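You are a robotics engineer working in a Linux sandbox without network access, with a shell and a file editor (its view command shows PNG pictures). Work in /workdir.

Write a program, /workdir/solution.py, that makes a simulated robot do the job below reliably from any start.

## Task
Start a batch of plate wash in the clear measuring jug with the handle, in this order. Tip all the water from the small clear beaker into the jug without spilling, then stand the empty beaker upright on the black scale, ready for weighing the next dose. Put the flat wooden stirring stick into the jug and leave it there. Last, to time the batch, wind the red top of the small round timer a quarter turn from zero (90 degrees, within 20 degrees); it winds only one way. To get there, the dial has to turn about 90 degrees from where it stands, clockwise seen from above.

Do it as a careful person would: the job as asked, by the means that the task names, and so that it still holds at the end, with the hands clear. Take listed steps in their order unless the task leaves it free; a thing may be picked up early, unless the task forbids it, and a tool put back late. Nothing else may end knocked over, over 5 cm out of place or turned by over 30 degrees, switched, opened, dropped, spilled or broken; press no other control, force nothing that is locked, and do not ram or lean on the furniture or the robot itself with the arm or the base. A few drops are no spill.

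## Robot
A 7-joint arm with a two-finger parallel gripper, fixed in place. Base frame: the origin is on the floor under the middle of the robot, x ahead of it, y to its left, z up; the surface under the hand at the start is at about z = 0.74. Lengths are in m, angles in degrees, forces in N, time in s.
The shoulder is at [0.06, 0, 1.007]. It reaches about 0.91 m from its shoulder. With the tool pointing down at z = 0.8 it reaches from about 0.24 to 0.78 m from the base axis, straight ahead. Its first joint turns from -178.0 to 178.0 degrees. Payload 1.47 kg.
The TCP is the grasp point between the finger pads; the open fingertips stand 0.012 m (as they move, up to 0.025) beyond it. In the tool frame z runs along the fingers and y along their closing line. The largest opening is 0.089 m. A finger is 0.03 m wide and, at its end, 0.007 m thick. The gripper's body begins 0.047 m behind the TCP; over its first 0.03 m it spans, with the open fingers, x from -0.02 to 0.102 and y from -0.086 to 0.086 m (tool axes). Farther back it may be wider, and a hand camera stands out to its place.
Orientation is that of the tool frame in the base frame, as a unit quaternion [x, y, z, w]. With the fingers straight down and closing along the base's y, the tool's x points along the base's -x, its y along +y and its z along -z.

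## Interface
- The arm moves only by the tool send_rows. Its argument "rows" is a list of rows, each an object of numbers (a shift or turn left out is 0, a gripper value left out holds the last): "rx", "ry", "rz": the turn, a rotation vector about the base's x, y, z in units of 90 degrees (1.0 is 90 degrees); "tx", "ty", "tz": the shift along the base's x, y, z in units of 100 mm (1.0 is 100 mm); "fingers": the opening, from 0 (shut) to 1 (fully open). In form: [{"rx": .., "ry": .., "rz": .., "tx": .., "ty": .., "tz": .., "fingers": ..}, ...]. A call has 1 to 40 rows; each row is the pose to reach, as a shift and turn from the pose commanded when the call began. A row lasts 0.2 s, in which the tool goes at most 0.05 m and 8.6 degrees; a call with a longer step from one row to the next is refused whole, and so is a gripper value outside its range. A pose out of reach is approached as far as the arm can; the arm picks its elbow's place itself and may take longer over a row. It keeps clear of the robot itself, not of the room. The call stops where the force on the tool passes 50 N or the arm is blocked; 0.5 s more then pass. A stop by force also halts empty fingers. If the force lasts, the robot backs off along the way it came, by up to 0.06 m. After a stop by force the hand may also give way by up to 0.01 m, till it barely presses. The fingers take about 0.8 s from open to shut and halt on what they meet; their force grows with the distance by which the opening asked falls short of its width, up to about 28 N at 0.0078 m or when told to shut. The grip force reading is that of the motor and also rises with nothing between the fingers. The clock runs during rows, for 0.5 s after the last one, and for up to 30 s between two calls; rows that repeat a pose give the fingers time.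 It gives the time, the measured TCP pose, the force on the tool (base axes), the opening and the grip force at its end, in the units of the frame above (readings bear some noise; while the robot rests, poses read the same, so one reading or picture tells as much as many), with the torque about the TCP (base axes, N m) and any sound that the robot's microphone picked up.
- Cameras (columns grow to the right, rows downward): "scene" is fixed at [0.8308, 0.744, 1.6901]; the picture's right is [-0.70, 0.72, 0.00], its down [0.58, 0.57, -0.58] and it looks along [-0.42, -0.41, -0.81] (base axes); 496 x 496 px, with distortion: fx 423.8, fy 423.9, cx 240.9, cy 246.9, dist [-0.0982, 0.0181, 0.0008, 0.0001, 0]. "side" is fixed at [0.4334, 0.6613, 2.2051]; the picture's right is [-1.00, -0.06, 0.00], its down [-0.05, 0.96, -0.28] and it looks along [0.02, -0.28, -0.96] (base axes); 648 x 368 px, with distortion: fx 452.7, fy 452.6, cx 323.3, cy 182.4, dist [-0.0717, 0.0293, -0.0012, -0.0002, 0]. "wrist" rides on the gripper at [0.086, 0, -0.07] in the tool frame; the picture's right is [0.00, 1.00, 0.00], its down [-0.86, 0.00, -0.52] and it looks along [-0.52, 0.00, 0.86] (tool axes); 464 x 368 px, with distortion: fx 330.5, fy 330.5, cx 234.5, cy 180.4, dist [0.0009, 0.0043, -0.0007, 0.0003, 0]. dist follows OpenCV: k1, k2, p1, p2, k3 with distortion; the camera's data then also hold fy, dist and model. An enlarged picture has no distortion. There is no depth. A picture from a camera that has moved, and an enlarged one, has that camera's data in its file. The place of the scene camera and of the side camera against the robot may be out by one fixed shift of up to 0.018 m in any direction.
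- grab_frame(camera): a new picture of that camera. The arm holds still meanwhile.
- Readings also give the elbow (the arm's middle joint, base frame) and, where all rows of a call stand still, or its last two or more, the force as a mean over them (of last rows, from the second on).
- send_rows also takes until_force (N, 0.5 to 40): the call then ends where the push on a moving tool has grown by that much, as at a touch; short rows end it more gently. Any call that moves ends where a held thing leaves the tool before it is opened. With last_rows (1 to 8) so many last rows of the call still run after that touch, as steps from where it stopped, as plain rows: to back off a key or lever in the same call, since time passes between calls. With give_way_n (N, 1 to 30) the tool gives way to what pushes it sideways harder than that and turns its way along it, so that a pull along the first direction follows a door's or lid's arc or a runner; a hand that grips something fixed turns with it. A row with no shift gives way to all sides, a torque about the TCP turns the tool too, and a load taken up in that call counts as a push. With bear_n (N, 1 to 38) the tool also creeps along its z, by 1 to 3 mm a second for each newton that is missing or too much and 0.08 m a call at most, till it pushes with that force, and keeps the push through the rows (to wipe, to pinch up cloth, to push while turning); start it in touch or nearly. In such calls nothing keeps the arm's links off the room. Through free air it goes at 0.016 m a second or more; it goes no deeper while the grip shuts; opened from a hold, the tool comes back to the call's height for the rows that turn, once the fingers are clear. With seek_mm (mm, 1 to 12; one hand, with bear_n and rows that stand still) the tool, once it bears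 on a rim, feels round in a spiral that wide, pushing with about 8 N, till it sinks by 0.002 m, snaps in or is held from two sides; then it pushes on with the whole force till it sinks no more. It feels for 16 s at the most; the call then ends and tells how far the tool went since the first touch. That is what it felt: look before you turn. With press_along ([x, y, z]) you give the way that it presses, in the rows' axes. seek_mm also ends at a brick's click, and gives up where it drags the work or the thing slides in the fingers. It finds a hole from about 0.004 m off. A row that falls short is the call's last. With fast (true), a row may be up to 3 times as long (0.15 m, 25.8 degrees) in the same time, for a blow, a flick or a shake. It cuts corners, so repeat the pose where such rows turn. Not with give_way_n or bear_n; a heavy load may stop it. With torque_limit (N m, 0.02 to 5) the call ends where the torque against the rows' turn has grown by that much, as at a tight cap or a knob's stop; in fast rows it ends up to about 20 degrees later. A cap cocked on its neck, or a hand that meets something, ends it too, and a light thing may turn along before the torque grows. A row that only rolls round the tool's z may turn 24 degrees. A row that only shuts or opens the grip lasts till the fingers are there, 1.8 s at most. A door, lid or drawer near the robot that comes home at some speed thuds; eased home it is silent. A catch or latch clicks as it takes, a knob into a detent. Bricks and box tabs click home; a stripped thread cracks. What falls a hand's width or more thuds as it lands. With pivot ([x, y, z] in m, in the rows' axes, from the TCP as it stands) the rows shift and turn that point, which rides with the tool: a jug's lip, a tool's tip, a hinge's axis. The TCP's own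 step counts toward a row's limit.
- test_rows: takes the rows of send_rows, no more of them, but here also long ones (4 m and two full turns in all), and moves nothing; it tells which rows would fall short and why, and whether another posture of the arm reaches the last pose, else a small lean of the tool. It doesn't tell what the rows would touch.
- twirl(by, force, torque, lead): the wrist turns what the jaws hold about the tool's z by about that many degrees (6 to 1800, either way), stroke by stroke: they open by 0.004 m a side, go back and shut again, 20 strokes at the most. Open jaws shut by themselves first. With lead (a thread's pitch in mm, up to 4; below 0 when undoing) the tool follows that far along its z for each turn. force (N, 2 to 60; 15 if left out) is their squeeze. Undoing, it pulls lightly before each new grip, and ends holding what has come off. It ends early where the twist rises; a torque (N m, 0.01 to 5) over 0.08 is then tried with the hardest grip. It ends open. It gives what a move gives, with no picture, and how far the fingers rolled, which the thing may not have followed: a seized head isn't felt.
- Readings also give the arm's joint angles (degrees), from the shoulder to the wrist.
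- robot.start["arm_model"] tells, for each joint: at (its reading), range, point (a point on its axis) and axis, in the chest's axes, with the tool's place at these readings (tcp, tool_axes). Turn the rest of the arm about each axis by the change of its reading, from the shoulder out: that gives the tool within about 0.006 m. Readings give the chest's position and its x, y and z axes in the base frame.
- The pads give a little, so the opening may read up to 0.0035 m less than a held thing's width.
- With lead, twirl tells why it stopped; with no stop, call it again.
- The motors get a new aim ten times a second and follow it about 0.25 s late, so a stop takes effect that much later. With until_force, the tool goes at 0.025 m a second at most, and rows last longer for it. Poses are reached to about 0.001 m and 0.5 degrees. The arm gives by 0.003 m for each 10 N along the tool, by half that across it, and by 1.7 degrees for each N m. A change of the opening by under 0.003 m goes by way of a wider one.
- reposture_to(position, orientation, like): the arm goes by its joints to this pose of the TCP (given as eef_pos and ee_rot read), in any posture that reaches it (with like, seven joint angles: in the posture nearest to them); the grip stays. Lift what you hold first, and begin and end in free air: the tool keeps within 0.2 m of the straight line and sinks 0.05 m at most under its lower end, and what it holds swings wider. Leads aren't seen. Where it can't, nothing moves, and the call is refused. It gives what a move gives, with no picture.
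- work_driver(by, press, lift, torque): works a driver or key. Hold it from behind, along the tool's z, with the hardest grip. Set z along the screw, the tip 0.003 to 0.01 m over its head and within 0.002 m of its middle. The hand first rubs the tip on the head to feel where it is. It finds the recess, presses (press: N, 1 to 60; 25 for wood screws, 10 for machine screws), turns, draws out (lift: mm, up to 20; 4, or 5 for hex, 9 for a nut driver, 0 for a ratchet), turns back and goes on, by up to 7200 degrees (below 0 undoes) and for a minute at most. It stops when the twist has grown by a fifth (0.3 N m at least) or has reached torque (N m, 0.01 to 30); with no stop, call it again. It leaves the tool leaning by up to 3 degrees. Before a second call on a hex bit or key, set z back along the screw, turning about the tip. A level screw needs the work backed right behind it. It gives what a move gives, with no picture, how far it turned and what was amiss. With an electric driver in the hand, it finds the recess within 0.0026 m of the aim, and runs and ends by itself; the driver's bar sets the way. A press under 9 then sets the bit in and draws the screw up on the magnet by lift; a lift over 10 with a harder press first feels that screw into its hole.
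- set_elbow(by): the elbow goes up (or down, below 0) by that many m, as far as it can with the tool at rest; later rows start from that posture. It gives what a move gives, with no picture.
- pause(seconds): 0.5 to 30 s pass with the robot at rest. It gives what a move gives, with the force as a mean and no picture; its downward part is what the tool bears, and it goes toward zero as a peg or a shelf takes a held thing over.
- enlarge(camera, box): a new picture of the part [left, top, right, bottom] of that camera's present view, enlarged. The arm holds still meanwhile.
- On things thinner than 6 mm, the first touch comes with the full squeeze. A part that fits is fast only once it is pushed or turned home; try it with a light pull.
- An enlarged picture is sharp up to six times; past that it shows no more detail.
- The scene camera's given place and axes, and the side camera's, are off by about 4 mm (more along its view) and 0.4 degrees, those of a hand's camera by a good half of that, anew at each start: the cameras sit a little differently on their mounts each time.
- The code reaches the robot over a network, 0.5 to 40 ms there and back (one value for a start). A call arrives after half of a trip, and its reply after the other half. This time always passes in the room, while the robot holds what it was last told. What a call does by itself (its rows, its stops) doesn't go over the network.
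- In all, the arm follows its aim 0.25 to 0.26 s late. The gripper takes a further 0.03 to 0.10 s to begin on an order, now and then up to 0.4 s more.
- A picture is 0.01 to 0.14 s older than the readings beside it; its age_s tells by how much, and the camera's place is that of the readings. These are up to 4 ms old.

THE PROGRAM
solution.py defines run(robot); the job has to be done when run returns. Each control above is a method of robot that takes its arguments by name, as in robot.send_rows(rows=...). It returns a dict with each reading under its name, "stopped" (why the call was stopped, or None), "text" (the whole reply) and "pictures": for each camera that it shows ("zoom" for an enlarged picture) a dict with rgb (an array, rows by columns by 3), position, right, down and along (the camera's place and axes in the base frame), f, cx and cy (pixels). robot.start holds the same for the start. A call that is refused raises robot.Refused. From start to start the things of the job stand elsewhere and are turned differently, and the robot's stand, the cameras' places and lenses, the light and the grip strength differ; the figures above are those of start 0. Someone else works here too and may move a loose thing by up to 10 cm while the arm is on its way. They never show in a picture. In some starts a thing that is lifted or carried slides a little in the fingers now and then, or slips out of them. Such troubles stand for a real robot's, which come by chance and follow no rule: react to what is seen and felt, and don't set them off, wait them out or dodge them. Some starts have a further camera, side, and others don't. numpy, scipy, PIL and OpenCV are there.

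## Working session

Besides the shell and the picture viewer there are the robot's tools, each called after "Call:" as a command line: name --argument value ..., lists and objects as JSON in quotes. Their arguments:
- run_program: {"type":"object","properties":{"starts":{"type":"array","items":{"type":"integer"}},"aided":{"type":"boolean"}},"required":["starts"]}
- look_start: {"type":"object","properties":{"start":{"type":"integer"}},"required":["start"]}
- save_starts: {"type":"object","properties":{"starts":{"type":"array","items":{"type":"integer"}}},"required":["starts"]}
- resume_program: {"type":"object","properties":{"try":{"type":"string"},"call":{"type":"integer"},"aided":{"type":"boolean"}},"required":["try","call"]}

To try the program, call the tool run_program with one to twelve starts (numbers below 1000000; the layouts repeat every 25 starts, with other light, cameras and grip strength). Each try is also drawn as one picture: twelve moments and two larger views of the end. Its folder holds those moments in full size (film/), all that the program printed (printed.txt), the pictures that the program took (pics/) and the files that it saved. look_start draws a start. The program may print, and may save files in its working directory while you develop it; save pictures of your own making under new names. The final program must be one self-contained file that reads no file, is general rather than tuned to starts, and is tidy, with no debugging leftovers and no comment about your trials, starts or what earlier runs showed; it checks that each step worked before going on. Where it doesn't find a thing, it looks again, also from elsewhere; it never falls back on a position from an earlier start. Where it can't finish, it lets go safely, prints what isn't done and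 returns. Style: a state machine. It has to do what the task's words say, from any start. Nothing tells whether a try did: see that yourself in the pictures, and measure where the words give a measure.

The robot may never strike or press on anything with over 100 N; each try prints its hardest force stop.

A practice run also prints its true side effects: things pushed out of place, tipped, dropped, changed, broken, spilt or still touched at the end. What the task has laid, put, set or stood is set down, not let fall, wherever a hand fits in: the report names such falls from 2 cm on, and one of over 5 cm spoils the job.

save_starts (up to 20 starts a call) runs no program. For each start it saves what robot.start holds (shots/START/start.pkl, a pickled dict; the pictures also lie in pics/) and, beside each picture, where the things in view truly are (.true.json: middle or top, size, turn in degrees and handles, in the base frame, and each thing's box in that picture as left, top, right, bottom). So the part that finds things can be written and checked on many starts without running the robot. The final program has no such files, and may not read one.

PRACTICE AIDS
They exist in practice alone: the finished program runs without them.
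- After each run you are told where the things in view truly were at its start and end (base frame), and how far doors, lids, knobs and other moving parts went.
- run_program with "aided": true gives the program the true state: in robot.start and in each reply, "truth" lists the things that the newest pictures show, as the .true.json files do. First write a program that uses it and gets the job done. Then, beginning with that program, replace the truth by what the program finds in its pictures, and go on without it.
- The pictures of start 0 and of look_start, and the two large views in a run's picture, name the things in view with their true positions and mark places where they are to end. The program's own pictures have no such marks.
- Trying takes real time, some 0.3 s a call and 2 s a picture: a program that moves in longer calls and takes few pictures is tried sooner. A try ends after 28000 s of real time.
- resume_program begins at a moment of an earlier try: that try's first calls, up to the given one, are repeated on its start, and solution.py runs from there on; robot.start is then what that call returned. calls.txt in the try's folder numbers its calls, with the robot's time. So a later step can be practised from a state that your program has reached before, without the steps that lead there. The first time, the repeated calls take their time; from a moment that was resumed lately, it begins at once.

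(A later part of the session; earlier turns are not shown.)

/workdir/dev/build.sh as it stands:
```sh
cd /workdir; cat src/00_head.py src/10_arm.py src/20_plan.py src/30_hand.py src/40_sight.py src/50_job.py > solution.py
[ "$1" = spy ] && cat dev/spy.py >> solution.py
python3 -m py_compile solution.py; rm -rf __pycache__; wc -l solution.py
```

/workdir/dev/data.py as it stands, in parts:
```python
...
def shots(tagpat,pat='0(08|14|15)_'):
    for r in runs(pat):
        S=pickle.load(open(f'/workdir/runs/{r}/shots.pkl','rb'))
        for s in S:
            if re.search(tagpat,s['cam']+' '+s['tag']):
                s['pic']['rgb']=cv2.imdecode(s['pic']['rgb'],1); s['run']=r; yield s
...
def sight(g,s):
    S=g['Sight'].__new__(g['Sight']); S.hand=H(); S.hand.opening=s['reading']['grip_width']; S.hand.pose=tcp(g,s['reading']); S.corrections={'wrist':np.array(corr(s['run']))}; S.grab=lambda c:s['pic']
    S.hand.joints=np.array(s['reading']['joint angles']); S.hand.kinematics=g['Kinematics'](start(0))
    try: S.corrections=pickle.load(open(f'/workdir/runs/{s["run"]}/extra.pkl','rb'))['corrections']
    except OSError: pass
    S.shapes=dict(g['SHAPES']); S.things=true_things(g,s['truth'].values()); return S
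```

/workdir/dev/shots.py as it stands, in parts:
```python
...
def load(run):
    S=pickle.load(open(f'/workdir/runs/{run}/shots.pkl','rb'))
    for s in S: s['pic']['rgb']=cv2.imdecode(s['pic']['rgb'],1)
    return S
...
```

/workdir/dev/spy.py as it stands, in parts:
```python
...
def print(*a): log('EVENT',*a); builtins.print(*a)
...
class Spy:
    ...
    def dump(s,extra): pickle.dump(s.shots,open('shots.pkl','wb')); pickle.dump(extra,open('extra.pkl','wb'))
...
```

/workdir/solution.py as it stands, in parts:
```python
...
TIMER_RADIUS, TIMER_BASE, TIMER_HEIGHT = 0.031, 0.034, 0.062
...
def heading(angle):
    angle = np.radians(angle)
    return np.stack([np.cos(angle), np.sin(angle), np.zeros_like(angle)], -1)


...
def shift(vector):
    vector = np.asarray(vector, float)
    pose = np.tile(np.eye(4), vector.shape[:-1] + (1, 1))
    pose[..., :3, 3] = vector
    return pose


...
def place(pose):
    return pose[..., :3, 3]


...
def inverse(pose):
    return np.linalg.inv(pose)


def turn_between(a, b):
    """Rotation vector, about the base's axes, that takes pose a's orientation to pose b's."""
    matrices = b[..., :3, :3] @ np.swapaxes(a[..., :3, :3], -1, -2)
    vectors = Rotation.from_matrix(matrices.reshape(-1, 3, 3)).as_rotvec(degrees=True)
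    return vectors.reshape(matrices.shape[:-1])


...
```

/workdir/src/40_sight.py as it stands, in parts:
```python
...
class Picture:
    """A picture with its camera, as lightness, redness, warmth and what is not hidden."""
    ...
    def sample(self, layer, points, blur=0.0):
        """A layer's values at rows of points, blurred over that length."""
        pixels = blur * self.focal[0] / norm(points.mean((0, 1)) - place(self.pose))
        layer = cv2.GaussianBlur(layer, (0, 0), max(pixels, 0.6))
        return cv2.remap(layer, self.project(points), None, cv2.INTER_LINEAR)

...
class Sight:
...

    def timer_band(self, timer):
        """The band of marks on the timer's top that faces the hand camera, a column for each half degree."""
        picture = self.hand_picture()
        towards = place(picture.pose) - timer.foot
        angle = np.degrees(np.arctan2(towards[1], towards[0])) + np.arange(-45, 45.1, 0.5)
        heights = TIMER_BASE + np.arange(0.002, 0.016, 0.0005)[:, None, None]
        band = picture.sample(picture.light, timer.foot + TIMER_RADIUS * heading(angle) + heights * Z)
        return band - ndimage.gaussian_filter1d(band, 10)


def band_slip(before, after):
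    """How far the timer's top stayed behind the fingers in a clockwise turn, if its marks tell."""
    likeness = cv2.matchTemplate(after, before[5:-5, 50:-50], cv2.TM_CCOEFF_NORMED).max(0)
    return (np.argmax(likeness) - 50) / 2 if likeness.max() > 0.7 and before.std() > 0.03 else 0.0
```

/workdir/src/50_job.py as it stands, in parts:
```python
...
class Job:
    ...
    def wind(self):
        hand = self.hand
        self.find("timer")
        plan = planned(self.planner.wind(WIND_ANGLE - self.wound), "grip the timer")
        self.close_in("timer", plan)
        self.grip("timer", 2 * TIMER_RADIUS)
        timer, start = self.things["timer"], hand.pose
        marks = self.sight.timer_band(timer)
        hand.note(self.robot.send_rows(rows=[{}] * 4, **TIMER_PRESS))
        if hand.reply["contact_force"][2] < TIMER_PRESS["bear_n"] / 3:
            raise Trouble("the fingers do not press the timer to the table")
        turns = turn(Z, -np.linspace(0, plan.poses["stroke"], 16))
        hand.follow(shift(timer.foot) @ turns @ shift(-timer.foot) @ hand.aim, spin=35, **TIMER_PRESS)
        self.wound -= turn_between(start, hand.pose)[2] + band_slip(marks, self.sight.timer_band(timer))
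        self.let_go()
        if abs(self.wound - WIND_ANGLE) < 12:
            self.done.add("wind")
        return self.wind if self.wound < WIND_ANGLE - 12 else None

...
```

View /workdir/dev/m.png

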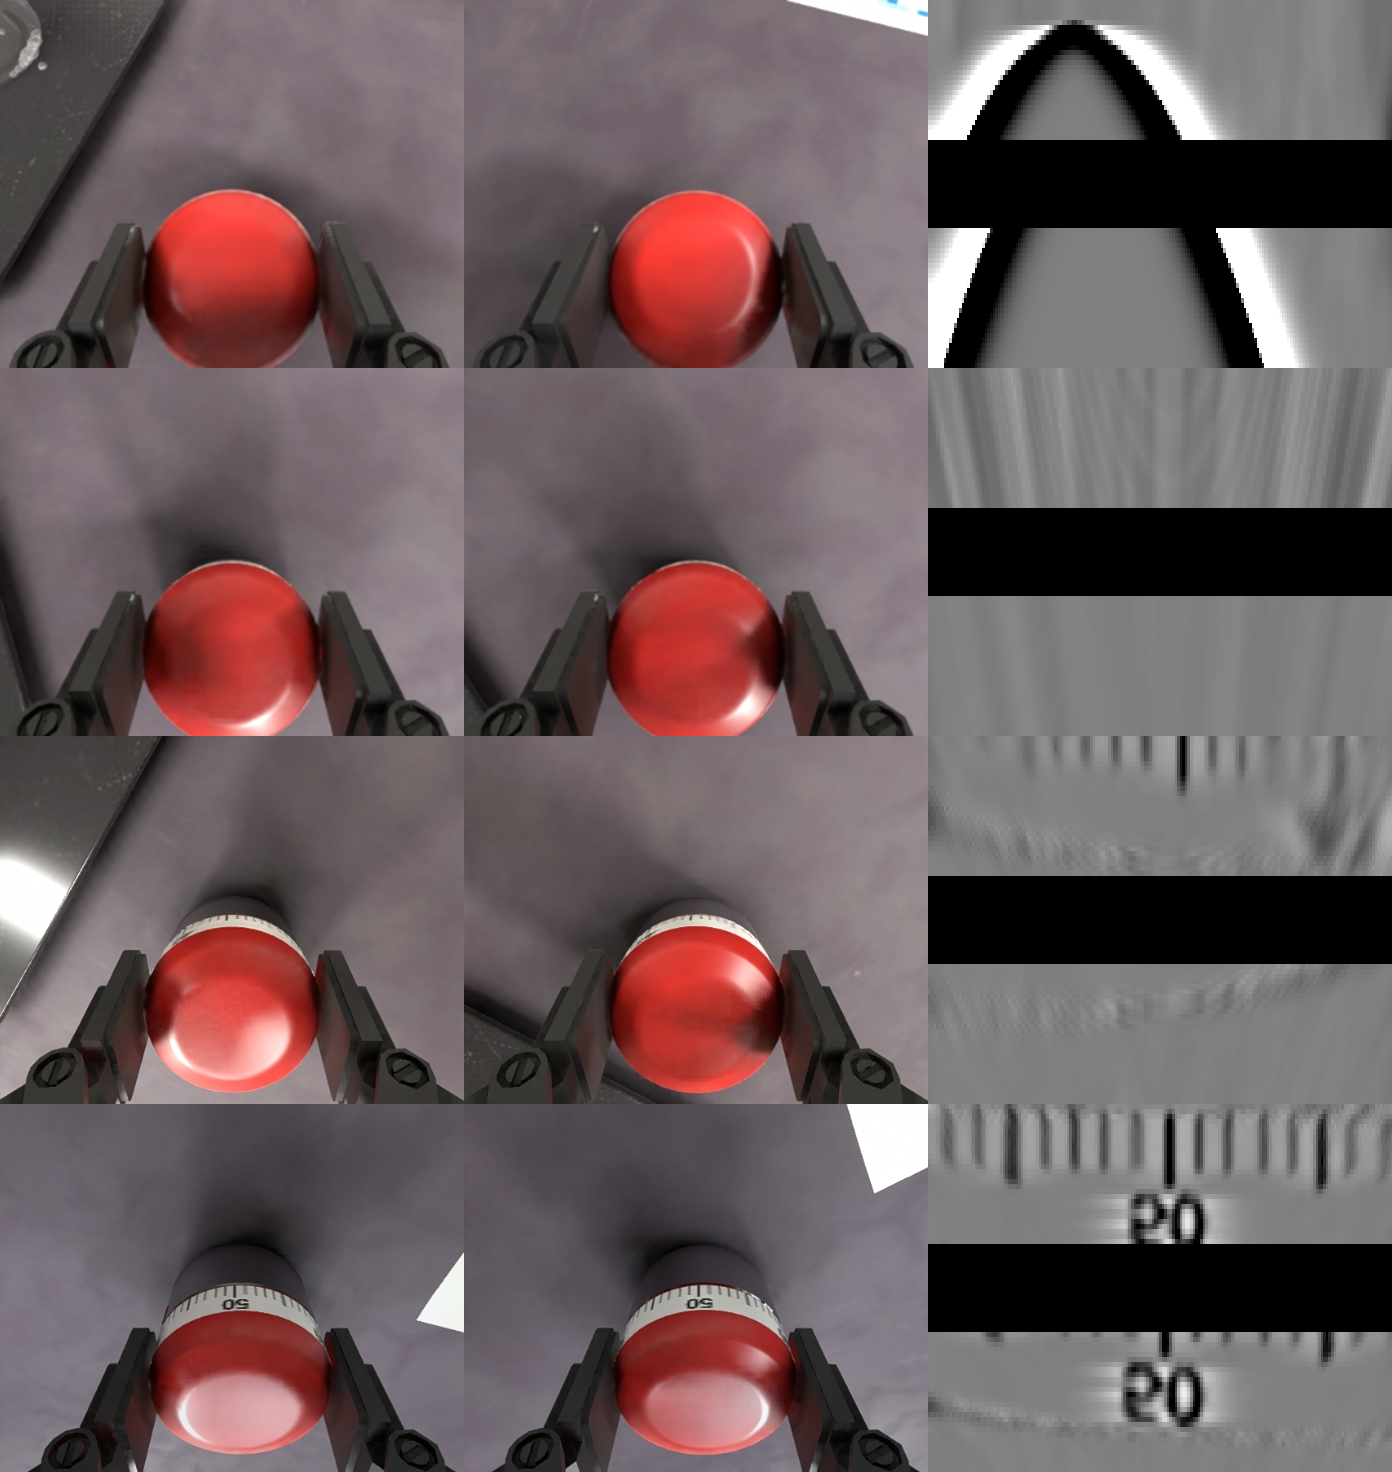

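```bash
cd /workdir && export OPENBLAS_NUM_THREADS=1 && python - <<'EOF'
import re
p='src/40_sight.py'; s=open(p).read()
old=s[s.index('    def timer_band(self, timer):'):s.index('def band_slip')]
new='''    def timer_band(self, foot):
        """The marks round the timer's top, a column for each half degree; blank if the camera is right over it."""
        picture = self.hand_picture()
        x, y, _ = place(picture.pose) - foot
        angle = np.degrees(np.arctan2(y, x)) + np.arange(-45, 45.1, 0.5)
        heights = TIMER_BASE + np.arange(0.002, 0.016, 0.0005)[:, None, None]
        band = picture.sample(picture.light, foot + TIMER_RADIUS * heading(angle) + heights * Z)
        return (band - ndimage.gaussian_filter1d(band, 10)) * (np.hypot(x, y) > TIMER_RADIUS + 0.02)


'''
s=s.replace(old,new); open(p,'w').write(s)
p='src/50_job.py'; s=open(p).read()
s=s.replace('marks = self.sight.timer_band(timer)\n','marks = self.sight.timer_band(timer.foot)\n')
s=s.replace('''        self.wound -= turn_between(start, hand.pose)[2] + band_slip(marks, self.sight.timer_band(timer))
''','''        slip = band_slip(marks, self.sight.timer_band(place(hand.pose @ inverse(start) @ timer.pose)))
        self.wound -= turn_between(start, hand.pose)[2] + slip
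''')
open(p,'w').write(s)
EOF
sh dev/build.sh && cat > dev/t_band.py <<'EOF'
import sys,glob,pickle; sys.path.insert(0,'.')
import numpy as np, cv2
from solution import *
class S(Sight):
    def __init__(s,shot,corr):
        p=dict(shot['pic']); p['rgb']=cv2.imdecode(p['rgb'],1); s.p=Picture(p,corr)
    def hand_picture(s): return s.p
def pose(r):
    P=shift(r['eef_pos']); P[:3,:3]=Rotation.from_quat(r['ee_rot']).as_matrix(); return P
rng=np.random.default_rng(0)
for d in sorted(glob.glob('runs/0*_start*')):
    try: shots=pickle.load(open(d+'/shots.pkl','rb')); corr=pickle.load(open(d+'/extra.pkl','rb'))['corrections']['wrist']
    except Exception as e: continue
    ss=[s for s in shots if s['tag'].endswith('timer_band') and s['cam']=='wrist']
    for a,b in zip(ss[::2],ss[1::2]):
        if 'dial' not in a['truth']: continue
        Pa,Pb=pose(a['reading']),pose(b['reading'])
        est=[]
        for k in range(12):
            foot=np.array(a['truth']['dial']['centre'])+rng.normal(0,.001,3)*(k>0); foot[2]=.74
            A=S(a,corr).timer_band(foot); B=S(b,corr).timer_band(place(Pb@inverse(Pa)@shift(foot)))
            est.append(band_slip(A,B))
            if k==0: L=cv2.matchTemplate(B,A[5:-5,50:-50],cv2.TM_CCOEFF_NORMED).max(0); sd=A.std()
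        hand=-turn_between(Pa,Pb)[2]
        true=b['truth']['dial']['now']-a['truth']['dial']['now']
        pk=[(round((i-50)/2,1),round(float(L[i]),2)) for i in range(1,100) if L[i]>=L[i-1] and L[i]>L[i+1] and L[i]>.6]
        pitch=np.degrees(np.arcsin(min(1,-Pa[2,2])))
        print(d[5:],'pitch %.0f hand %.1f slip %.1f est %.1f..%.1f std %.3f'%(pitch,hand,hand-true,min(est),max(est),sd),pk)
EOF
python dev/t_band.py
```

```text
1450 solution.py
016_start1 pitch 75 hand 91.6 slip -0.0 est 0.0..0.5 std 0.063 [(0.5, 0.98)]
017_start0 pitch 90 hand 91.9 slip 3.3 est -0.5..-0.5 std 0.077 [(-0.5, 0.97)]
017_start10 pitch 90 hand 91.8 slip 0.0 est 0.5..0.5 std 0.129 [(0.5, 0.95)]
017_start12 pitch 90 hand 91.6 slip 1.7 est -0.5..-0.5 std 0.114 [(-0.5, 0.97)]
017_start2 pitch 90 hand 91.4 slip 1.3 est -0.5..-0.5 std 0.128 [(-0.5, 0.99)]
017_start3 pitch 90 hand 91.8 slip 2.6 est -0.5..-0.5 std 0.096 [(-0.5, 0.96)]
017_start4 pitch 90 hand 91.8 slip 1.7 est 0.5..0.5 std 0.094 [(0.5, 0.98), (19.0, 0.73)]
017_start9 pitch 90 hand 91.9 slip -0.0 est 0.5..0.5 std 0.087 [(0.5, 0.99)]
018_start11 pitch 90 hand 92.1 slip 0.2 est 0.0..0.0 std 0.100 [(0.0, 0.97)]
018_start13 pitch 90 hand 91.6 slip 1.4 est 1.0..1.0 std 0.091 [(1.0, 0.97)]
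018_start14 pitch 90 hand 91.8 slip 0.4 est 0.5..1.0 std 0.098 [(1.0, 0.96)]
018_start15 pitch 90 hand 92.1 slip 3.2 est 0.0..0.0 std 0.119 [(0.0, 0.97)]
018_start16 pitch 90 hand 91.7 slip 0.2 est -0.5..-0.5 std 0.136 [(-0.5, 0.93)]
018_start17 pitch 40 hand 91.5 slip 1.1 est 0.0..0.0 std 0.000 []
018_start18 pitch 90 hand 91.9 slip 1.7 est 0.5..0.5 std 0.115 [(0.5, 0.98)]
018_start19 pitch 90 hand 92.0 slip 2.9 est 0.5..0.5 std 0.112 [(0.5, 0.96)]
018_start20 pitch 90 hand 91.5 slip 0.1 est 0.5..0.5 std 0.109 [(0.5, 0.98), (19.0, 0.68)]
018_start8 pitch 90 hand 91.8 slip 2.0 est 0.5..0.5 std 0.117 [(0.5, 0.94)]
019_start21 pitch 90 hand 46.1 slip -0.6 est 0.0..0.0 std 0.129 [(0.0, 0.95)]
019_start21 pitch 90 hand 45.6 slip 1.8 est 0.0..0.0 std 0.128 [(0.0, 0.98)]
019_start6 pitch 90 hand 45.6 slip -0.3 est 0.0..0.0 std 0.054 [(0.0, 0.96)]
019_start6 pitch 90 hand 45.9 slip 1.2 est 0.0..0.0 std 0.074 [(0.0, 0.97)]
019_start7 pitch 90 hand 45.5 slip 2.7 est -0.5..-0.5 std 0.106 [(-0.5, 0.99)]
019_start7 pitch 90 hand 45.4 slip 0.2 est -1.0..-1.0 std 0.095 [(-1.0, 0.96)]
026_start21 pitch 90 hand 46.1 slip 3.6 est -0.5..-0.5 std 0.125 [(-0.5, 0.96)]
026_start21 pitch 90 hand 45.3 slip 0.1 est -0.5..-0.5 std 0.134 [(-0.5, 0.98)]
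026_start22 pitch 90 hand 45.9 slip 0.1 est -0.5..0.0 std 0.079 [(-24.5, 0.61), (-0.5, 0.96)]
026_start22 pitch 90 hand 45.7 slip 0.2 est 0.0..0.0 std 0.104 [(0.0, 0.97)]
026_start23 pitch 90 hand 45.5 slip 0.1 est 0.0..0.0 std 0.126 [(0.0, 0.95)]
026_start23 pitch 90 hand 45.5 slip 2.8 est 0.0..0.0 std 0.136 [(0.0, 0.99)]
026_start24 pitch 90 hand 45.8 slip 0.0 est 0.0..0.0 std 0.106 [(0.0, 0.97)]
026_start24 pitch 90 hand 45.0 slip 4.1 est 0.0..0.0 std 0.109 [(0.0, 0.98)]
033_start26 pitch 75 hand 91.7 slip 0.5 est 0.0..0.5 std 0.060 [(0.5, 0.94)]
033_start28 pitch 90 hand 91.8 slip 2.0 est 0.0..0.5 std 0.098 [(0.5, 0.95)]
033_start30 pitch 90 hand 91.7 slip 0.4 est 0.0..0.0 std 0.097 [(0.0, 0.95), (18.5, 0.62), (24.5, 0.63)]
033_start37 pitch 90 hand 91.6 slip 1.3 est 0.5..0.5 std 0.114 [(0.5, 0.96)]
033_start42 pitch 40 hand 91.2 slip 1.8 est 0.0..0.0 std 0.000 []
033_start42 pitch 60 hand 18.1 slip 1.5 est 0.0..0.0 std 0.000 []
033_start46 pitch 90 hand 91.8 slip 2.8 est -1.0..-1.0 std 0.096 [(-1.0, 0.96)]
```

```bash
cd /workdir && sed -i 's/if likeness.max() > 0.7 and before.std() > 0.03/if likeness.max() > 0.8 and before.std() > 0.03/' src/40_sight.py && sh dev/build.sh && awk '{ if (length($0)>118) print FILENAME": "FNR": "length($0) }' solution.py; grep -n "open(\|pickle\|truth" solution.py; tail -5 solution.py; md5sum solution.py
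```

```text
1450 solution.py
            self.let_go()


def run(robot):
    Job(robot).run()
abb2f053f73f889447cd487dc95bebdf  solution.py
```

Call:
run_program --starts '[1012,1013,1014,1015,1016,1017,1018,1019,1020,1021,1022,1023]'

```text
start 1012: the program ran to its end; ended at 250 s after 114 calls; force stops 0; side effects: none; picture: runs/034_start1012/film.png
truly, at the start (base frame, m): lab beaker middle [0.574, 0.157, 0.787], turned 85.0 degrees; measuring jug middle [0.567, 0.607, 0.812], turned -124.0 degrees; bench scale pan top [0.725, 0.301, 0.758], turned -45.0 degrees; stirring stick middle [0.453, 0.154, 0.742], turned 43.0 degrees; dial middle [0.702, 0.074, 0.788], turned to 0.0 degrees (shut 0.0, open 355.0)
truly, at the end (base frame, m): lab beaker middle [0.728, 0.299, 0.805], turned 151.0 degrees; measuring jug middle [0.567, 0.607, 0.812], turned -123.0 degrees; bench scale pan top [0.725, 0.301, 0.758], turned -45.0 degrees; stirring stick middle [0.593, 0.644, 0.847], turned 49.0 degrees; dial middle [0.705, 0.073, 0.788], turned to 91.6 degrees (shut 0.0, open 355.0); timer middle [0.705, 0.073, 0.757], turned 3.0 degrees; bench scale tare button middle [0.691, 0.189, 0.759], slid to -0.0 (shut 0.0, open 0.002); bench scale middle [0.713, 0.288, 0.749], turned -45.0 degrees; plate cleaner cap middle [1.045, 0.267, 0.971], turned -30.0 degrees; plate cleaner flip lid middle [1.06, 0.293, 0.994], turned to 125.0 degrees (shut 0.0, open 140.0); plate cleaner bottle middle [1.045, 0.267, 0.858], turned -30.0 degrees
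truly, parts that move: dial turns from 0 (shut) to 355 (open) degrees: 0 at the start, 0 to 92.2 on the way, 91.6 at the end; bench scale tare button slides from 0 (shut) to 2 (open) mm: -0 at the start, -0 to -0 on the way, -0 at the end; plate cleaner flip lid turns from 0 (shut) to 140 (open) degrees: 125 at the start, 125 to 125 on the way, 125 at the end
The job is done.

start 1013: the program ran to its end; ended at 259 s after 118 calls; force stops 0; side effects: none; picture: runs/034_start1013/film.png
truly, at the start (base frame, m): lab beaker middle [0.412, 0.022, 0.787], turned 48.0 degrees; measuring jug middle [0.501, 0.408, 0.812], turned 124.0 degrees; bench scale pan top [0.737, 0.0, 0.758], turned -90.0 degrees; stirring stick middle [0.415, 0.113, 0.742], turned 173.0 degrees; dial middle [0.601, -0.31, 0.788], turned to 0.0 degrees (shut 0.0, open 355.0)
truly, at the end (base frame, m): lab beaker middle [0.738, 0.0, 0.805], turned 152.0 degrees; measuring jug middle [0.501, 0.408, 0.812], turned 124.0 degrees; bench scale pan top [0.737, 0.0, 0.758], turned -90.0 degrees; stirring stick middle [0.536, 0.396, 0.848], turned -179.0 degrees; dial middle [0.603, -0.312, 0.788], turned to 90.5 degrees (shut 0.0, open 355.0); timer middle [0.603, -0.312, 0.757], turned -32.0 degrees; plate cleaner cap middle [0.939, -0.25, 0.971], turned -75.0 degrees; bench scale tare button middle [0.633, -0.055, 0.759], slid to -0.0 (shut 0.0, open 0.002); plate cleaner flip lid middle [0.968, -0.242, 0.994], turned to 125.0 degrees (shut 0.0, open 140.0); plate cleaner bottle middle [0.939, -0.25, 0.858], turned -75.0 degrees; bench scale middle [0.719, 0.0, 0.749], turned -90.0 degrees; large printing plate middle [0.856, -0.525, 0.74], turned -90.0 degrees
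truly, parts that move: dial turns from 0 (shut) to 355 (open) degrees: 0 at the start, 0 to 91.3 on the way, 90.5 at the end; plate cleaner flip lid turns from 0 (shut) to 140 (open) degrees: 125 at the start, 125 to 125 on the way, 125 at the end; bench scale tare button slides from 0 (shut) to 2 (open) mm: -0 at the start, -0 to -0 on the way, -0 at the end
The job is done.

start 1014: the program ran to its end; ended at 247 s after 116 calls; force stops 0; side effects: none; picture: runs/034_start1014/film.png
truly, at the start (base frame, m): lab beaker middle [0.555, -0.122, 0.787], turned -126.0 degrees; measuring jug middle [0.749, 0.125, 0.812], turned -10.0 degrees; bench scale pan top [0.785, -0.05, 0.758], turned -90.0 degrees; stirring stick middle [0.523, 0.409, 0.742], turned 153.0 degrees; dial middle [0.432, -0.157, 0.788], turned to 0.0 degrees (shut 0.0, open 355.0)
truly, at the end (base frame, m): lab beaker middle [0.786, -0.05, 0.805], turned -149.0 degrees; measuring jug middle [0.749, 0.125, 0.812], turned -10.0 degrees; bench scale pan top [0.785, -0.05, 0.758], turned -90.0 degrees; stirring stick middle [0.759, 0.115, 0.849], turned 153.0 degrees; dial middle [0.433, -0.158, 0.788], turned to 89.9 degrees (shut 0.0, open 355.0); timer middle [0.433, -0.158, 0.757], turned -17.0 degrees; bench scale tare button middle [0.681, -0.105, 0.759], slid to -0.0 (shut 0.0, open 0.002); bench scale middle [0.767, -0.05, 0.749], turned -90.0 degrees
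truly, parts that move: dial turns from 0 (shut) to 355 (open) degrees: 0 at the start, 0 to 90.8 on the way, 89.9 at the end; bench scale tare button slides from 0 (shut) to 2 (open) mm: -0 at the start, -0 to -0 on the way, -0 at the end; plate cleaner flip lid turns from 0 (shut) to 140 (open) degrees: 125 at the start, 125 to 125 on the way, 125 at the end
The job is done.

start 1015: the program ran to its end; ended at 246 s after 114 calls; force stops 0; side effects: none; picture: runs/034_start1015/film.png
truly, at the start (base frame, m): lab beaker middle [0.44, 0.145, 0.787], turned 105.0 degrees; measuring jug middle [0.744, 0.327, 0.812], turned -111.0 degrees; bench scale pan top [0.818, 0.041, 0.758], turned -90.0 degrees; stirring stick middle [0.465, 0.26, 0.742], turned 21.0 degrees; dial middle [0.539, -0.179, 0.788], turned to 0.0 degrees (shut 0.0, open 355.0)
truly, at the end (base frame, m): lab beaker middle [0.818, 0.042, 0.805], turned 146.0 degrees; measuring jug middle [0.744, 0.327, 0.812], turned -111.0 degrees; bench scale pan top [0.818, 0.041, 0.758], turned -90.0 degrees; stirring stick middle [0.773, 0.354, 0.849], turned 26.0 degrees; dial middle [0.541, -0.179, 0.788], turned to 90.1 degrees (shut 0.0, open 355.0); timer middle [0.541, -0.179, 0.757], turned -178.0 degrees; bench scale tare button middle [0.714, -0.014, 0.759], slid to -0.0 (shut 0.0, open 0.002); bench scale middle [0.8, 0.041, 0.749], turned -90.0 degrees
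truly, parts that move: dial turns from 0 (shut) to 355 (open) degrees: 0 at the start, 0 to 90.9 on the way, 90.1 at the end; bench scale tare button slides from 0 (shut) to 2 (open) mm: -0 at the start, -0 to -0 on the way, -0 at the end; plate cleaner flip lid turns from 0 (shut) to 140 (open) degrees: 125 at the start, 125 to 125 on the way, 125 at the end
The job is done.

start 1016: the program ran to its end; ended at 258 s after 119 calls; force stops 0; side effects: none; picture: runs/034_start1016/film.png
truly, at the start (base frame, m): lab beaker middle [0.382, 0.075, 0.787], turned -126.0 degrees; measuring jug middle [0.642, 0.271, 0.812], turned 83.0 degrees; bench scale pan top [0.613, 0.05, 0.758], turned -90.0 degrees; stirring stick middle [0.372, 0.306, 0.742], turned 63.0 degrees; dial middle [0.399, -0.085, 0.788], turned to 0.0 degrees (shut 0.0, open 355.0)
truly, at the end (base frame, m): lab beaker middle [0.614, 0.048, 0.805], turned 121.0 degrees; measuring jug middle [0.642, 0.271, 0.812], turned 83.0 degrees; stirring stick middle [0.651, 0.281, 0.848], turned 67.0 degrees; dial middle [0.401, -0.086, 0.788], turned to 88.4 degrees (shut 0.0, open 355.0); timer middle [0.401, -0.086, 0.757], turned -127.0 degrees; bench scale tare button middle [0.509, -0.005, 0.759], slid to -0.0 (shut 0.0, open 0.002); bench scale middle [0.595, 0.05, 0.749], turned -90.0 degrees
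truly, parts that move: dial turns from 0 (shut) to 355 (open) degrees: 0 at the start, 0 to 89.4 on the way, 88.4 at the end; plate cleaner flip lid turns from 0 (shut) to 140 (open) degrees: 125 at the start, 125 to 125 on the way, 125 at the end; bench scale tare button slides from 0 (shut) to 2 (open) mm: -0 at the start, -0 to -0 on the way, -0 at the end
The job is done.

start 1017: the program ran to its end; ended at 246 s after 116 calls; force stops 0; side effects: none; picture: runs/034_start1017/film.png
truly, at the start (base frame, m): lab beaker middle [0.58, 0.3, 0.787], turned 59.0 degrees; measuring jug middle [0.496, 0.697, 0.812], turned 172.0 degrees; bench scale pan top [0.746, 0.463, 0.758], turned -45.0 degrees; stirring stick middle [0.236, 0.393, 0.742], turned 117.0 degrees; dial middle [0.827, 0.287, 0.788], turned to 0.0 degrees (shut 0.0, open 355.0)
truly, at the end (base frame, m): lab beaker middle [0.745, 0.463, 0.805], turned 140.0 degrees; measuring jug middle [0.495, 0.698, 0.812], turned 171.0 degrees; bench scale pan top [0.746, 0.463, 0.758], turned -45.0 degrees; stirring stick middle [0.498, 0.72, 0.848], turned 115.0 degrees; dial middle [0.828, 0.288, 0.788], turned to 89.7 degrees (shut 0.0, open 355.0); bench scale tare button middle [0.711, 0.351, 0.759], slid to -0.0 (shut 0.0, open 0.002); timer middle [0.828, 0.288, 0.757], turned 30.0 degrees; bench scale middle [0.733, 0.451, 0.749], turned -45.0 degrees; plate cleaner cap middle [1.065, 0.43, 0.971], turned -30.0 degrees; plate cleaner flip lid middle [1.08, 0.455, 0.994], turned to 125.0 degrees (shut 0.0, open 140.0); plate cleaner bottle middle [1.065, 0.43, 0.858], turned -30.0 degrees
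truly, parts that move: dial turns from 0 (shut) to 355 (open) degrees: 0 at the start, 0 to 90.8 on the way, 89.7 at the end; bench scale tare button slides from 0 (shut) to 2 (open) mm: -0 at the start, -0 to -0 on the way, -0 at the end; plate cleaner flip lid turns from 0 (shut) to 140 (open) degrees: 125 at the start, 125 to 125 on the way, 125 at the end
The job is done.

start 1018: the program ran to its end; ended at 255 s after 116 calls; force stops 0; side effects: none; picture: runs/034_start1018/film.png
truly, at the start (base frame, m): lab beaker middle [0.435, 0.281, 0.787], turned -152.0 degrees; measuring jug middle [0.682, 0.341, 0.812], turned 13.0 degrees; bench scale pan top [0.618, 0.0, 0.758], turned -90.0 degrees; stirring stick middle [0.34, 0.27, 0.742], turned -90.0 degrees; dial middle [0.481, -0.199, 0.788], turned to 0.0 degrees (shut 0.0, open 355.0); bench scale tare button middle [0.514, -0.055, 0.759], slid to -0.0 (shut 0.0, open 0.002); timer middle [0.481, -0.199, 0.757], turned 93.0 degrees
truly, at the end (base frame, m): lab beaker middle [0.619, 0.002, 0.805], turned -128.0 degrees; measuring jug middle [0.682, 0.341, 0.812], turned 13.0 degrees; bench scale pan top [0.618, 0.0, 0.758], turned -90.0 degrees; stirring stick middle [0.678, 0.363, 0.848], turned -110.0 degrees; dial middle [0.482, -0.201, 0.788], turned to 91.1 degrees (shut 0.0, open 355.0); timer middle [0.482, -0.201, 0.757], turned 93.0 degrees; bench scale tare button middle [0.514, -0.055, 0.759], slid to -0.0 (shut 0.0, open 0.002); bench scale middle [0.6, 0.0, 0.749], turned -90.0 degrees; plate cleaner cap middle [0.82, -0.25, 0.971], turned -75.0 degrees; plate cleaner flip lid middle [0.849, -0.242, 0.994], turned to 125.0 degrees (shut 0.0, open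 140.0); plate cleaner bottle middle [0.82, -0.25, 0.858], turned -75.0 degrees
truly, parts that move: dial turns from 0 (shut) to 355 (open) degrees: 0 at the start, 0 to 92 on the way, 91.1 at the end; bench scale tare button slides from 0 (shut) to 2 (open) mm: -0 at the start, -0 to -0 on the way, -0 at the end; plate cleaner flip lid turns from 0 (shut) to 140 (open) degrees: 125 at the start, 125 to 125 on the way, 125 at the end
The job is done.

start 1019: the program ran to its end; ended at 263 s after 118 calls; force stops 0; side effects: none; picture: runs/034_start1019/film.png
truly, at the start (base frame, m): lab beaker middle [0.392, 0.079, 0.787], turned 12.0 degrees; measuring jug middle [0.916, 0.26, 0.812], turned 72.0 degrees; bench scale pan top [0.827, 0.0, 0.758], turned -90.0 degrees; stirring stick middle [0.543, 0.499, 0.742], turned -10.0 degrees; dial middle [0.507, -0.254, 0.788], turned to 0.0 degrees (shut 0.0, open 355.0)
truly, at the end (base frame, m): lab beaker middle [0.826, -0.003, 0.805], turned 116.0 degrees; measuring jug middle [0.916, 0.26, 0.812], turned 72.0 degrees; bench scale pan top [0.827, 0.0, 0.758], turned -90.0 degrees; stirring stick middle [0.903, 0.272, 0.849], turned -70.0 degrees; dial middle [0.509, -0.255, 0.788], turned to 86.8 degrees (shut 0.0, open 355.0); timer middle [0.509, -0.255, 0.757], turned 171.0 degrees; bench scale tare button middle [0.723, -0.055, 0.759], slid to -0.0 (shut 0.0, open 0.002)
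truly, parts that move: dial turns from 0 (shut) to 355 (open) degrees: 0 at the start, 0 to 87.4 on the way, 86.8 at the end; bench scale tare button slides from 0 (shut) to 2 (open) mm: -0 at the start, -0 to -0 on the way, -0 at the end
The job is done.

start 1020: the program ran to its end; ended at 253 s after 118 calls; force stops 0; side effects: none; picture: runs/034_start1020/film.png
truly, at the start (base frame, m): lab beaker middle [0.587, 0.161, 0.787], turned -71.0 degrees; measuring jug middle [0.401, 0.619, 0.812], turned -13.0 degrees; bench scale pan top [0.678, 0.408, 0.758], turned -45.0 degrees; stirring stick middle [0.359, 0.453, 0.742], turned 132.0 degrees; dial middle [0.364, 0.165, 0.788], turned to 0.0 degrees (shut 0.0, open 355.0)
truly, at the end (base frame, m): lab beaker middle [0.678, 0.409, 0.805], turned -106.0 degrees; measuring jug middle [0.401, 0.619, 0.812], turned -13.0 degrees; bench scale pan top [0.678, 0.408, 0.758], turned -45.0 degrees; stirring stick middle [0.414, 0.621, 0.848], turned 178.0 degrees; dial middle [0.365, 0.166, 0.788], turned to 90.5 degrees (shut 0.0, open 355.0); timer middle [0.365, 0.166, 0.757], turned 10.0 degrees; bench scale tare button middle [0.643, 0.296, 0.759], slid to -0.0 (shut 0.0, open 0.002)
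truly, parts that move: dial turns from 0 (shut) to 355 (open) degrees: 0 at the start, 0 to 91.7 on the way, 90.5 at the end; bench scale tare button slides from 0 (shut) to 2 (open) mm: -0 at the start, -0 to -0 on the way, -0 at the end; plate cleaner flip lid turns from 0 (shut) to 140 (open) degrees: 125 at the start, 125 to 125 on the way, 125 at the end
The job is done.

start 1021: the program ran to its end; ended at 403 s after 188 calls; force stops 0; side effects: none; picture: runs/034_start1021/film.png
truly, at the start (base frame, m): lab beaker middle [0.44, 0.059, 0.787], turned 47.0 degrees; measuring jug middle [0.786, 0.435, 0.812], turned -9.0 degrees; bench scale pan top [0.829, 0.0, 0.758], turned -90.0 degrees; stirring stick middle [0.421, 0.233, 0.742], turned -56.0 degrees; dial middle [0.592, -0.295, 0.788], turned to 0.0 degrees (shut 0.0, open 355.0)
truly, at the end (base frame, m): lab beaker middle [0.833, -0.002, 0.805], turned 115.0 degrees; measuring jug middle [0.787, 0.435, 0.812], turned -9.0 degrees; bench scale pan top [0.829, 0.0, 0.758], turned -90.0 degrees; stirring stick middle [0.795, 0.423, 0.857], turned 149.0 degrees; dial middle [0.595, -0.296, 0.788], turned to 88.1 degrees (shut 0.0, open 355.0); timer middle [0.595, -0.296, 0.757], turned 167.0 degrees; bench scale tare button middle [0.725, -0.055, 0.759], slid to -0.0 (shut 0.0, open 0.002); large printing plate middle [0.857, -0.525, 0.74], turned -90.0 degrees; plate cleaner cap middle [1.031, -0.25, 0.971], turned -75.0 degrees; bench scale middle [0.811, 0.0, 0.749], turned -90.0 degrees
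truly, parts that move: dial turns from 0 (shut) to 355 (open) degrees: 0 at the start, 0 to 88.8 on the way, 88.1 at the end; bench scale tare button slides from 0 (shut) to 2 (open) mm: -0 at the start, -0 to -0 on the way, -0 at the end; plate cleaner flip lid turns from 0 (shut) to 140 (open) degrees: 125 at the start, 125 to 125 on the way, 125 at the end
take_beaker: the beaker has slid far down in the fingers
take_beaker: a move ended early (stopped in row 11: the held thing left the tool; the commanded pose is now the measured one)
put_stick: the stick is no longer in the fingers
The job is done.

start 1022: the program ran to its end; ended at 254 s after 117 calls; force stops 0; side effects: none; picture: runs/034_start1022/film.png
truly, at the start (base frame, m): lab beaker middle [0.635, 0.208, 0.787], turned -171.0 degrees; measuring jug middle [0.757, 0.398, 0.812], turned 69.0 degrees; bench scale pan top [0.818, 0.04, 0.758], turned -90.0 degrees; stirring stick middle [0.492, 0.171, 0.742], turned -127.0 degrees; dial middle [0.435, -0.081, 0.788], turned to 0.0 degrees (shut 0.0, open 355.0)
truly, at the end (base frame, m): lab beaker middle [0.821, 0.04, 0.805], turned 127.0 degrees; measuring jug middle [0.757, 0.398, 0.812], turned 69.0 degrees; bench scale pan top [0.818, 0.04, 0.758], turned -90.0 degrees; stirring stick middle [0.774, 0.4, 0.849], turned -147.0 degrees; dial middle [0.438, -0.082, 0.788], turned to 88.8 degrees (shut 0.0, open 355.0); timer middle [0.438, -0.082, 0.757], turned -77.0 degrees; bench scale tare button middle [0.714, -0.015, 0.759], slid to -0.0 (shut 0.0, open 0.002)
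truly, parts that move: dial turns from 0 (shut) to 355 (open) degrees: 0 at the start, 0 to 89.3 on the way, 88.8 at the end; bench scale tare button slides from 0 (shut) to 2 (open) mm: -0 at the start, -0 to -0 on the way, -0 at the end; plate cleaner flip lid turns from 0 (shut) to 140 (open) degrees: 125 at the start, 125 to 125 on the way, 125 at the end
The job is done.

start 1023: the program ran to its end; ended at 250 s after 116 calls; force stops 0; side effects: none; picture: runs/034_start1023/film.png
truly, at the start (base frame, m): lab beaker middle [0.555, 0.072, 0.787], turned -81.0 degrees; measuring jug middle [0.603, 0.355, 0.812], turned -49.0 degrees; bench scale pan top [0.768, 0.072, 0.758], turned -90.0 degrees; stirring stick middle [0.468, 0.182, 0.742], turned 11.0 degrees; dial middle [0.592, -0.125, 0.788], turned to 0.0 degrees (shut 0.0, open 355.0)
truly, at the end (base frame, m): lab beaker middle [0.768, 0.072, 0.805], turned -112.0 degrees; measuring jug middle [0.603, 0.355, 0.812], turned -49.0 degrees; bench scale pan top [0.768, 0.072, 0.758], turned -90.0 degrees; stirring stick middle [0.62, 0.364, 0.849], turned -5.0 degrees; dial middle [0.594, -0.126, 0.788], turned to 91.6 degrees (shut 0.0, open 355.0); timer middle [0.594, -0.126, 0.757], turned -122.0 degrees; bench scale tare button middle [0.664, 0.017, 0.759], slid to -0.0 (shut 0.0, open 0.002); bench scale middle [0.75, 0.072, 0.749], turned -90.0 degrees; plate cleaner cap middle [0.97, -0.178, 0.971], turned -75.0 degrees; plate cleaner flip lid middle [0.999, -0.17, 0.994], turned to 125.0 degrees (shut 0.0, open 140.0); plate cleaner bottle middle [0.97, -0.178, 0.858], turned -75.0 degrees
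truly, parts that move: dial turns from 0 (shut) to 355 (open) degrees: 0 at the start, 0 to 92.7 on the way, 91.6 at the end; bench scale tare button slides from 0 (shut) to 2 (open) mm: -0 at the start, -0 to -0 on the way, -0 at the end; plate cleaner flip lid turns from 0 (shut) to 140 (open) degrees: 125 at the start, 125 to 125 on the way, 125 at the end
The job is done.
```

View /workdir/runs/034_start1021/film.png

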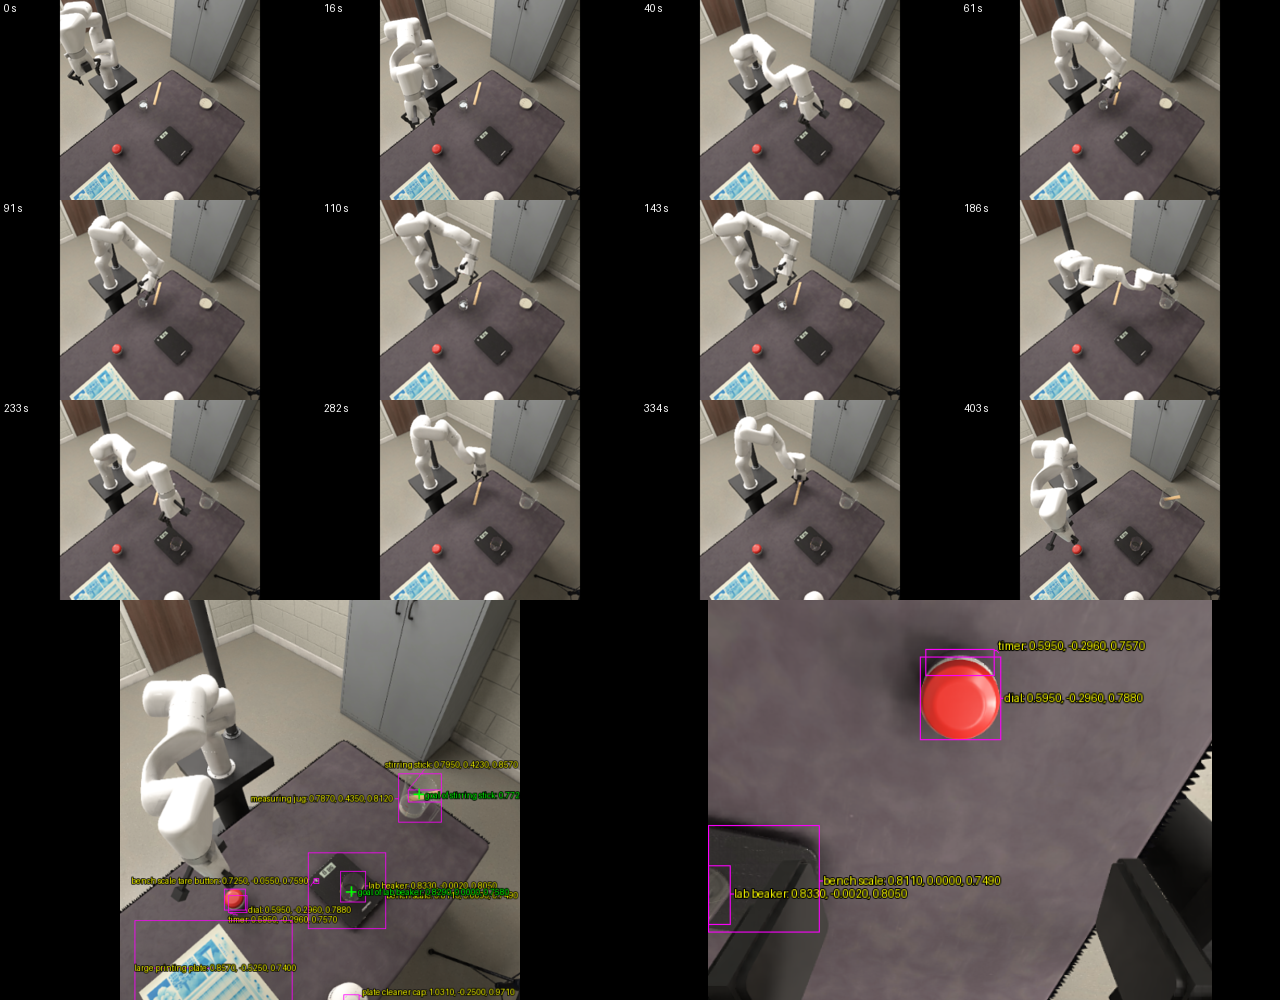

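```bash
cd /workdir && ls runs/034_start1021 runs/034_start1021/film && ls runs/034_start1021/pics | tail -12 && cat runs/034_start1021/printed.txt
```

```text
runs/034_start1021:
calls.txt
film
film.png
pics
printed.txt
solution.py

runs/034_start1021/film:
00_0s.png
01_16s.png
02_40s.png
03_61s.png
04_91s.png
05_110s.png
06_143s.png
07_186s.png
08_233s.png
09_282s.png
10_334s.png
11_403s.png
206_wrist.json
206_wrist.png
208_wrist.json
208_wrist.png
210_wrist.json
210_wrist.png
212_wrist.json
212_wrist.png
214_wrist.json
214_wrist.png
218_wrist.json
218_wrist.png
take_beaker: the beaker has slid far down in the fingers
take_beaker: a move ended early (stopped in row 11: the held thing left the tool; the commanded pose is now the measured one)
put_stick: the stick is no longer in the fingers
The job is done.
```

```bash
cd /workdir && cat > dev/ends.py <<'EOF'
import sys,glob,json,cv2,numpy as np
sys.path.insert(0,'.')
tiles=[]
for d in sorted(glob.glob('runs/%s_start*'%sys.argv[1])):
    js=sorted(glob.glob(d+'/pics/*_wrist.json'))
    # overhead looks: camera high and pointing down
    over=[]
    for j in js:
        c=json.load(open(j))
        if c['position'][2]>1.05: over.append(j)
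    im=[cv2.imread(j[:-5]+'.png') for j in over]
    last=cv2.imread(sorted(glob.glob(d+'/film/*.png'))[-1])
    tiles.append((d,im,last,over))
    print(d,[o.split('/')[-1][:3] for o in over][-8:],last.shape)
import pickle; pickle.dump(tiles,open('/tmp/ends.pkl','wb'))
EOF
python dev/ends.py 034; cat runs/034_start1012/calls.txt | sed -n '60,114p' | awk '{printf "%s:%s ",$1,$4}'; ls runs/034_start1012/pics | grep png | tr '\n' ' '
```

```text
runs/034_start1012 ['081', '083', '090', '093', '118', '119', '122', '124'] (400, 640, 3)
runs/034_start1013 ['084', '087', '093', '096', '122', '123', '126', '129'] (400, 640, 3)
runs/034_start1014 ['081', '084', '090', '093', '119', '120', '122', '124'] (400, 640, 3)
runs/034_start1015 ['080', '082', '089', '092', '117', '118', '120', '122'] (400, 640, 3)
runs/034_start1016 ['085', '087', '093', '096', '122', '123', '125', '128'] (400, 640, 3)
runs/034_start1017 ['081', '084', '090', '093', '119', '120', '122', '124'] (400, 640, 3)
runs/034_start1018 ['083', '085', '092', '095', '120', '121', '124', '126'] (400, 640, 3)
runs/034_start1019 ['084', '087', '093', '096', '122', '123', '126', '129'] (400, 640, 3)
runs/034_start1020 ['083', '085', '092', '095', '121', '122', '124', '127'] (400, 640, 3)
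runs/034_start1021 ['167', '169', '173', '176', '201', '202', '206', '208'] (400, 640, 3)
runs/034_start1022 ['084', '087', '093', '096', '121', '122', '124', '126'] (400, 640, 3)
runs/034_start1023 ['082', '085', '091', '094', '120', '121', '123', '125'] (400, 640, 3)
60:grab_frame 61:reposture_to 62:grab_frame 63:reposture_to 64:grab_frame 65:grab_frame 66:reposture_to 67:grab_frame 68:reposture_to 69:grab_frame 70:grab_frame 71:reposture_to 72:grab_frame 73:send_rows 74:reposture_to 75:grab_frame 76:send_rows 77:grab_frame 78:send_rows 79:grab_frame 80:send_rows 81:send_rows 82:send_rows 83:send_rows 84:send_rows 85:send_rows 86:enlarge 87:send_rows 88:enlarge 89:send_rows 90:send_rows 91:send_rows 92:send_rows 93:send_rows 94:send_rows 95:reposture_to 96:grab_frame 97:grab_frame 98:reposture_to 99:grab_frame 100:reposture_to 101:grab_frame 102:send_rows 103:grab_frame 104:send_rows 105:grab_frame 106:send_rows 107:grab_frame 108:send_rows 109:send_rows 110:grab_frame 111:send_rows 112:send_rows 113:send_rows 114:send_rows 000_scene.png 000_side.png 000_wrist.png 003_wrist.png 006_wrist.png 008_wrist.png 010_wrist.png 011_scene.png 012_side.png 014_wrist.png 015_scene.png 016_side.png 019_wrist.png 020_scene.png 021_side.png 024_wrist.png 025_scene.png 026_side.png 029_wrist.png 032_wrist.png 035_wrist.png 037_wrist.png 041_wrist.png 044_zoom.png 045_wrist.png 048_zoom.png 049_wrist.png 058_wrist.png 061_zoom.png 062_wrist.png 065_zoom.png 066_wrist.png 076_wrist.png 078_wrist.png 080_wrist.png 081_wrist.png 083_wrist.png 086_scene.png 087_side.png 090_wrist.png 093_wrist.png 096_wrist.png 098_wrist.png 107_zoom.png 109_zoom.png 118_wrist.png 119_wrist.png 122_wrist.png 124_wrist.png 126_wrist.png 129_wrist.png 131_wrist.png 134_wrist.png 
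```

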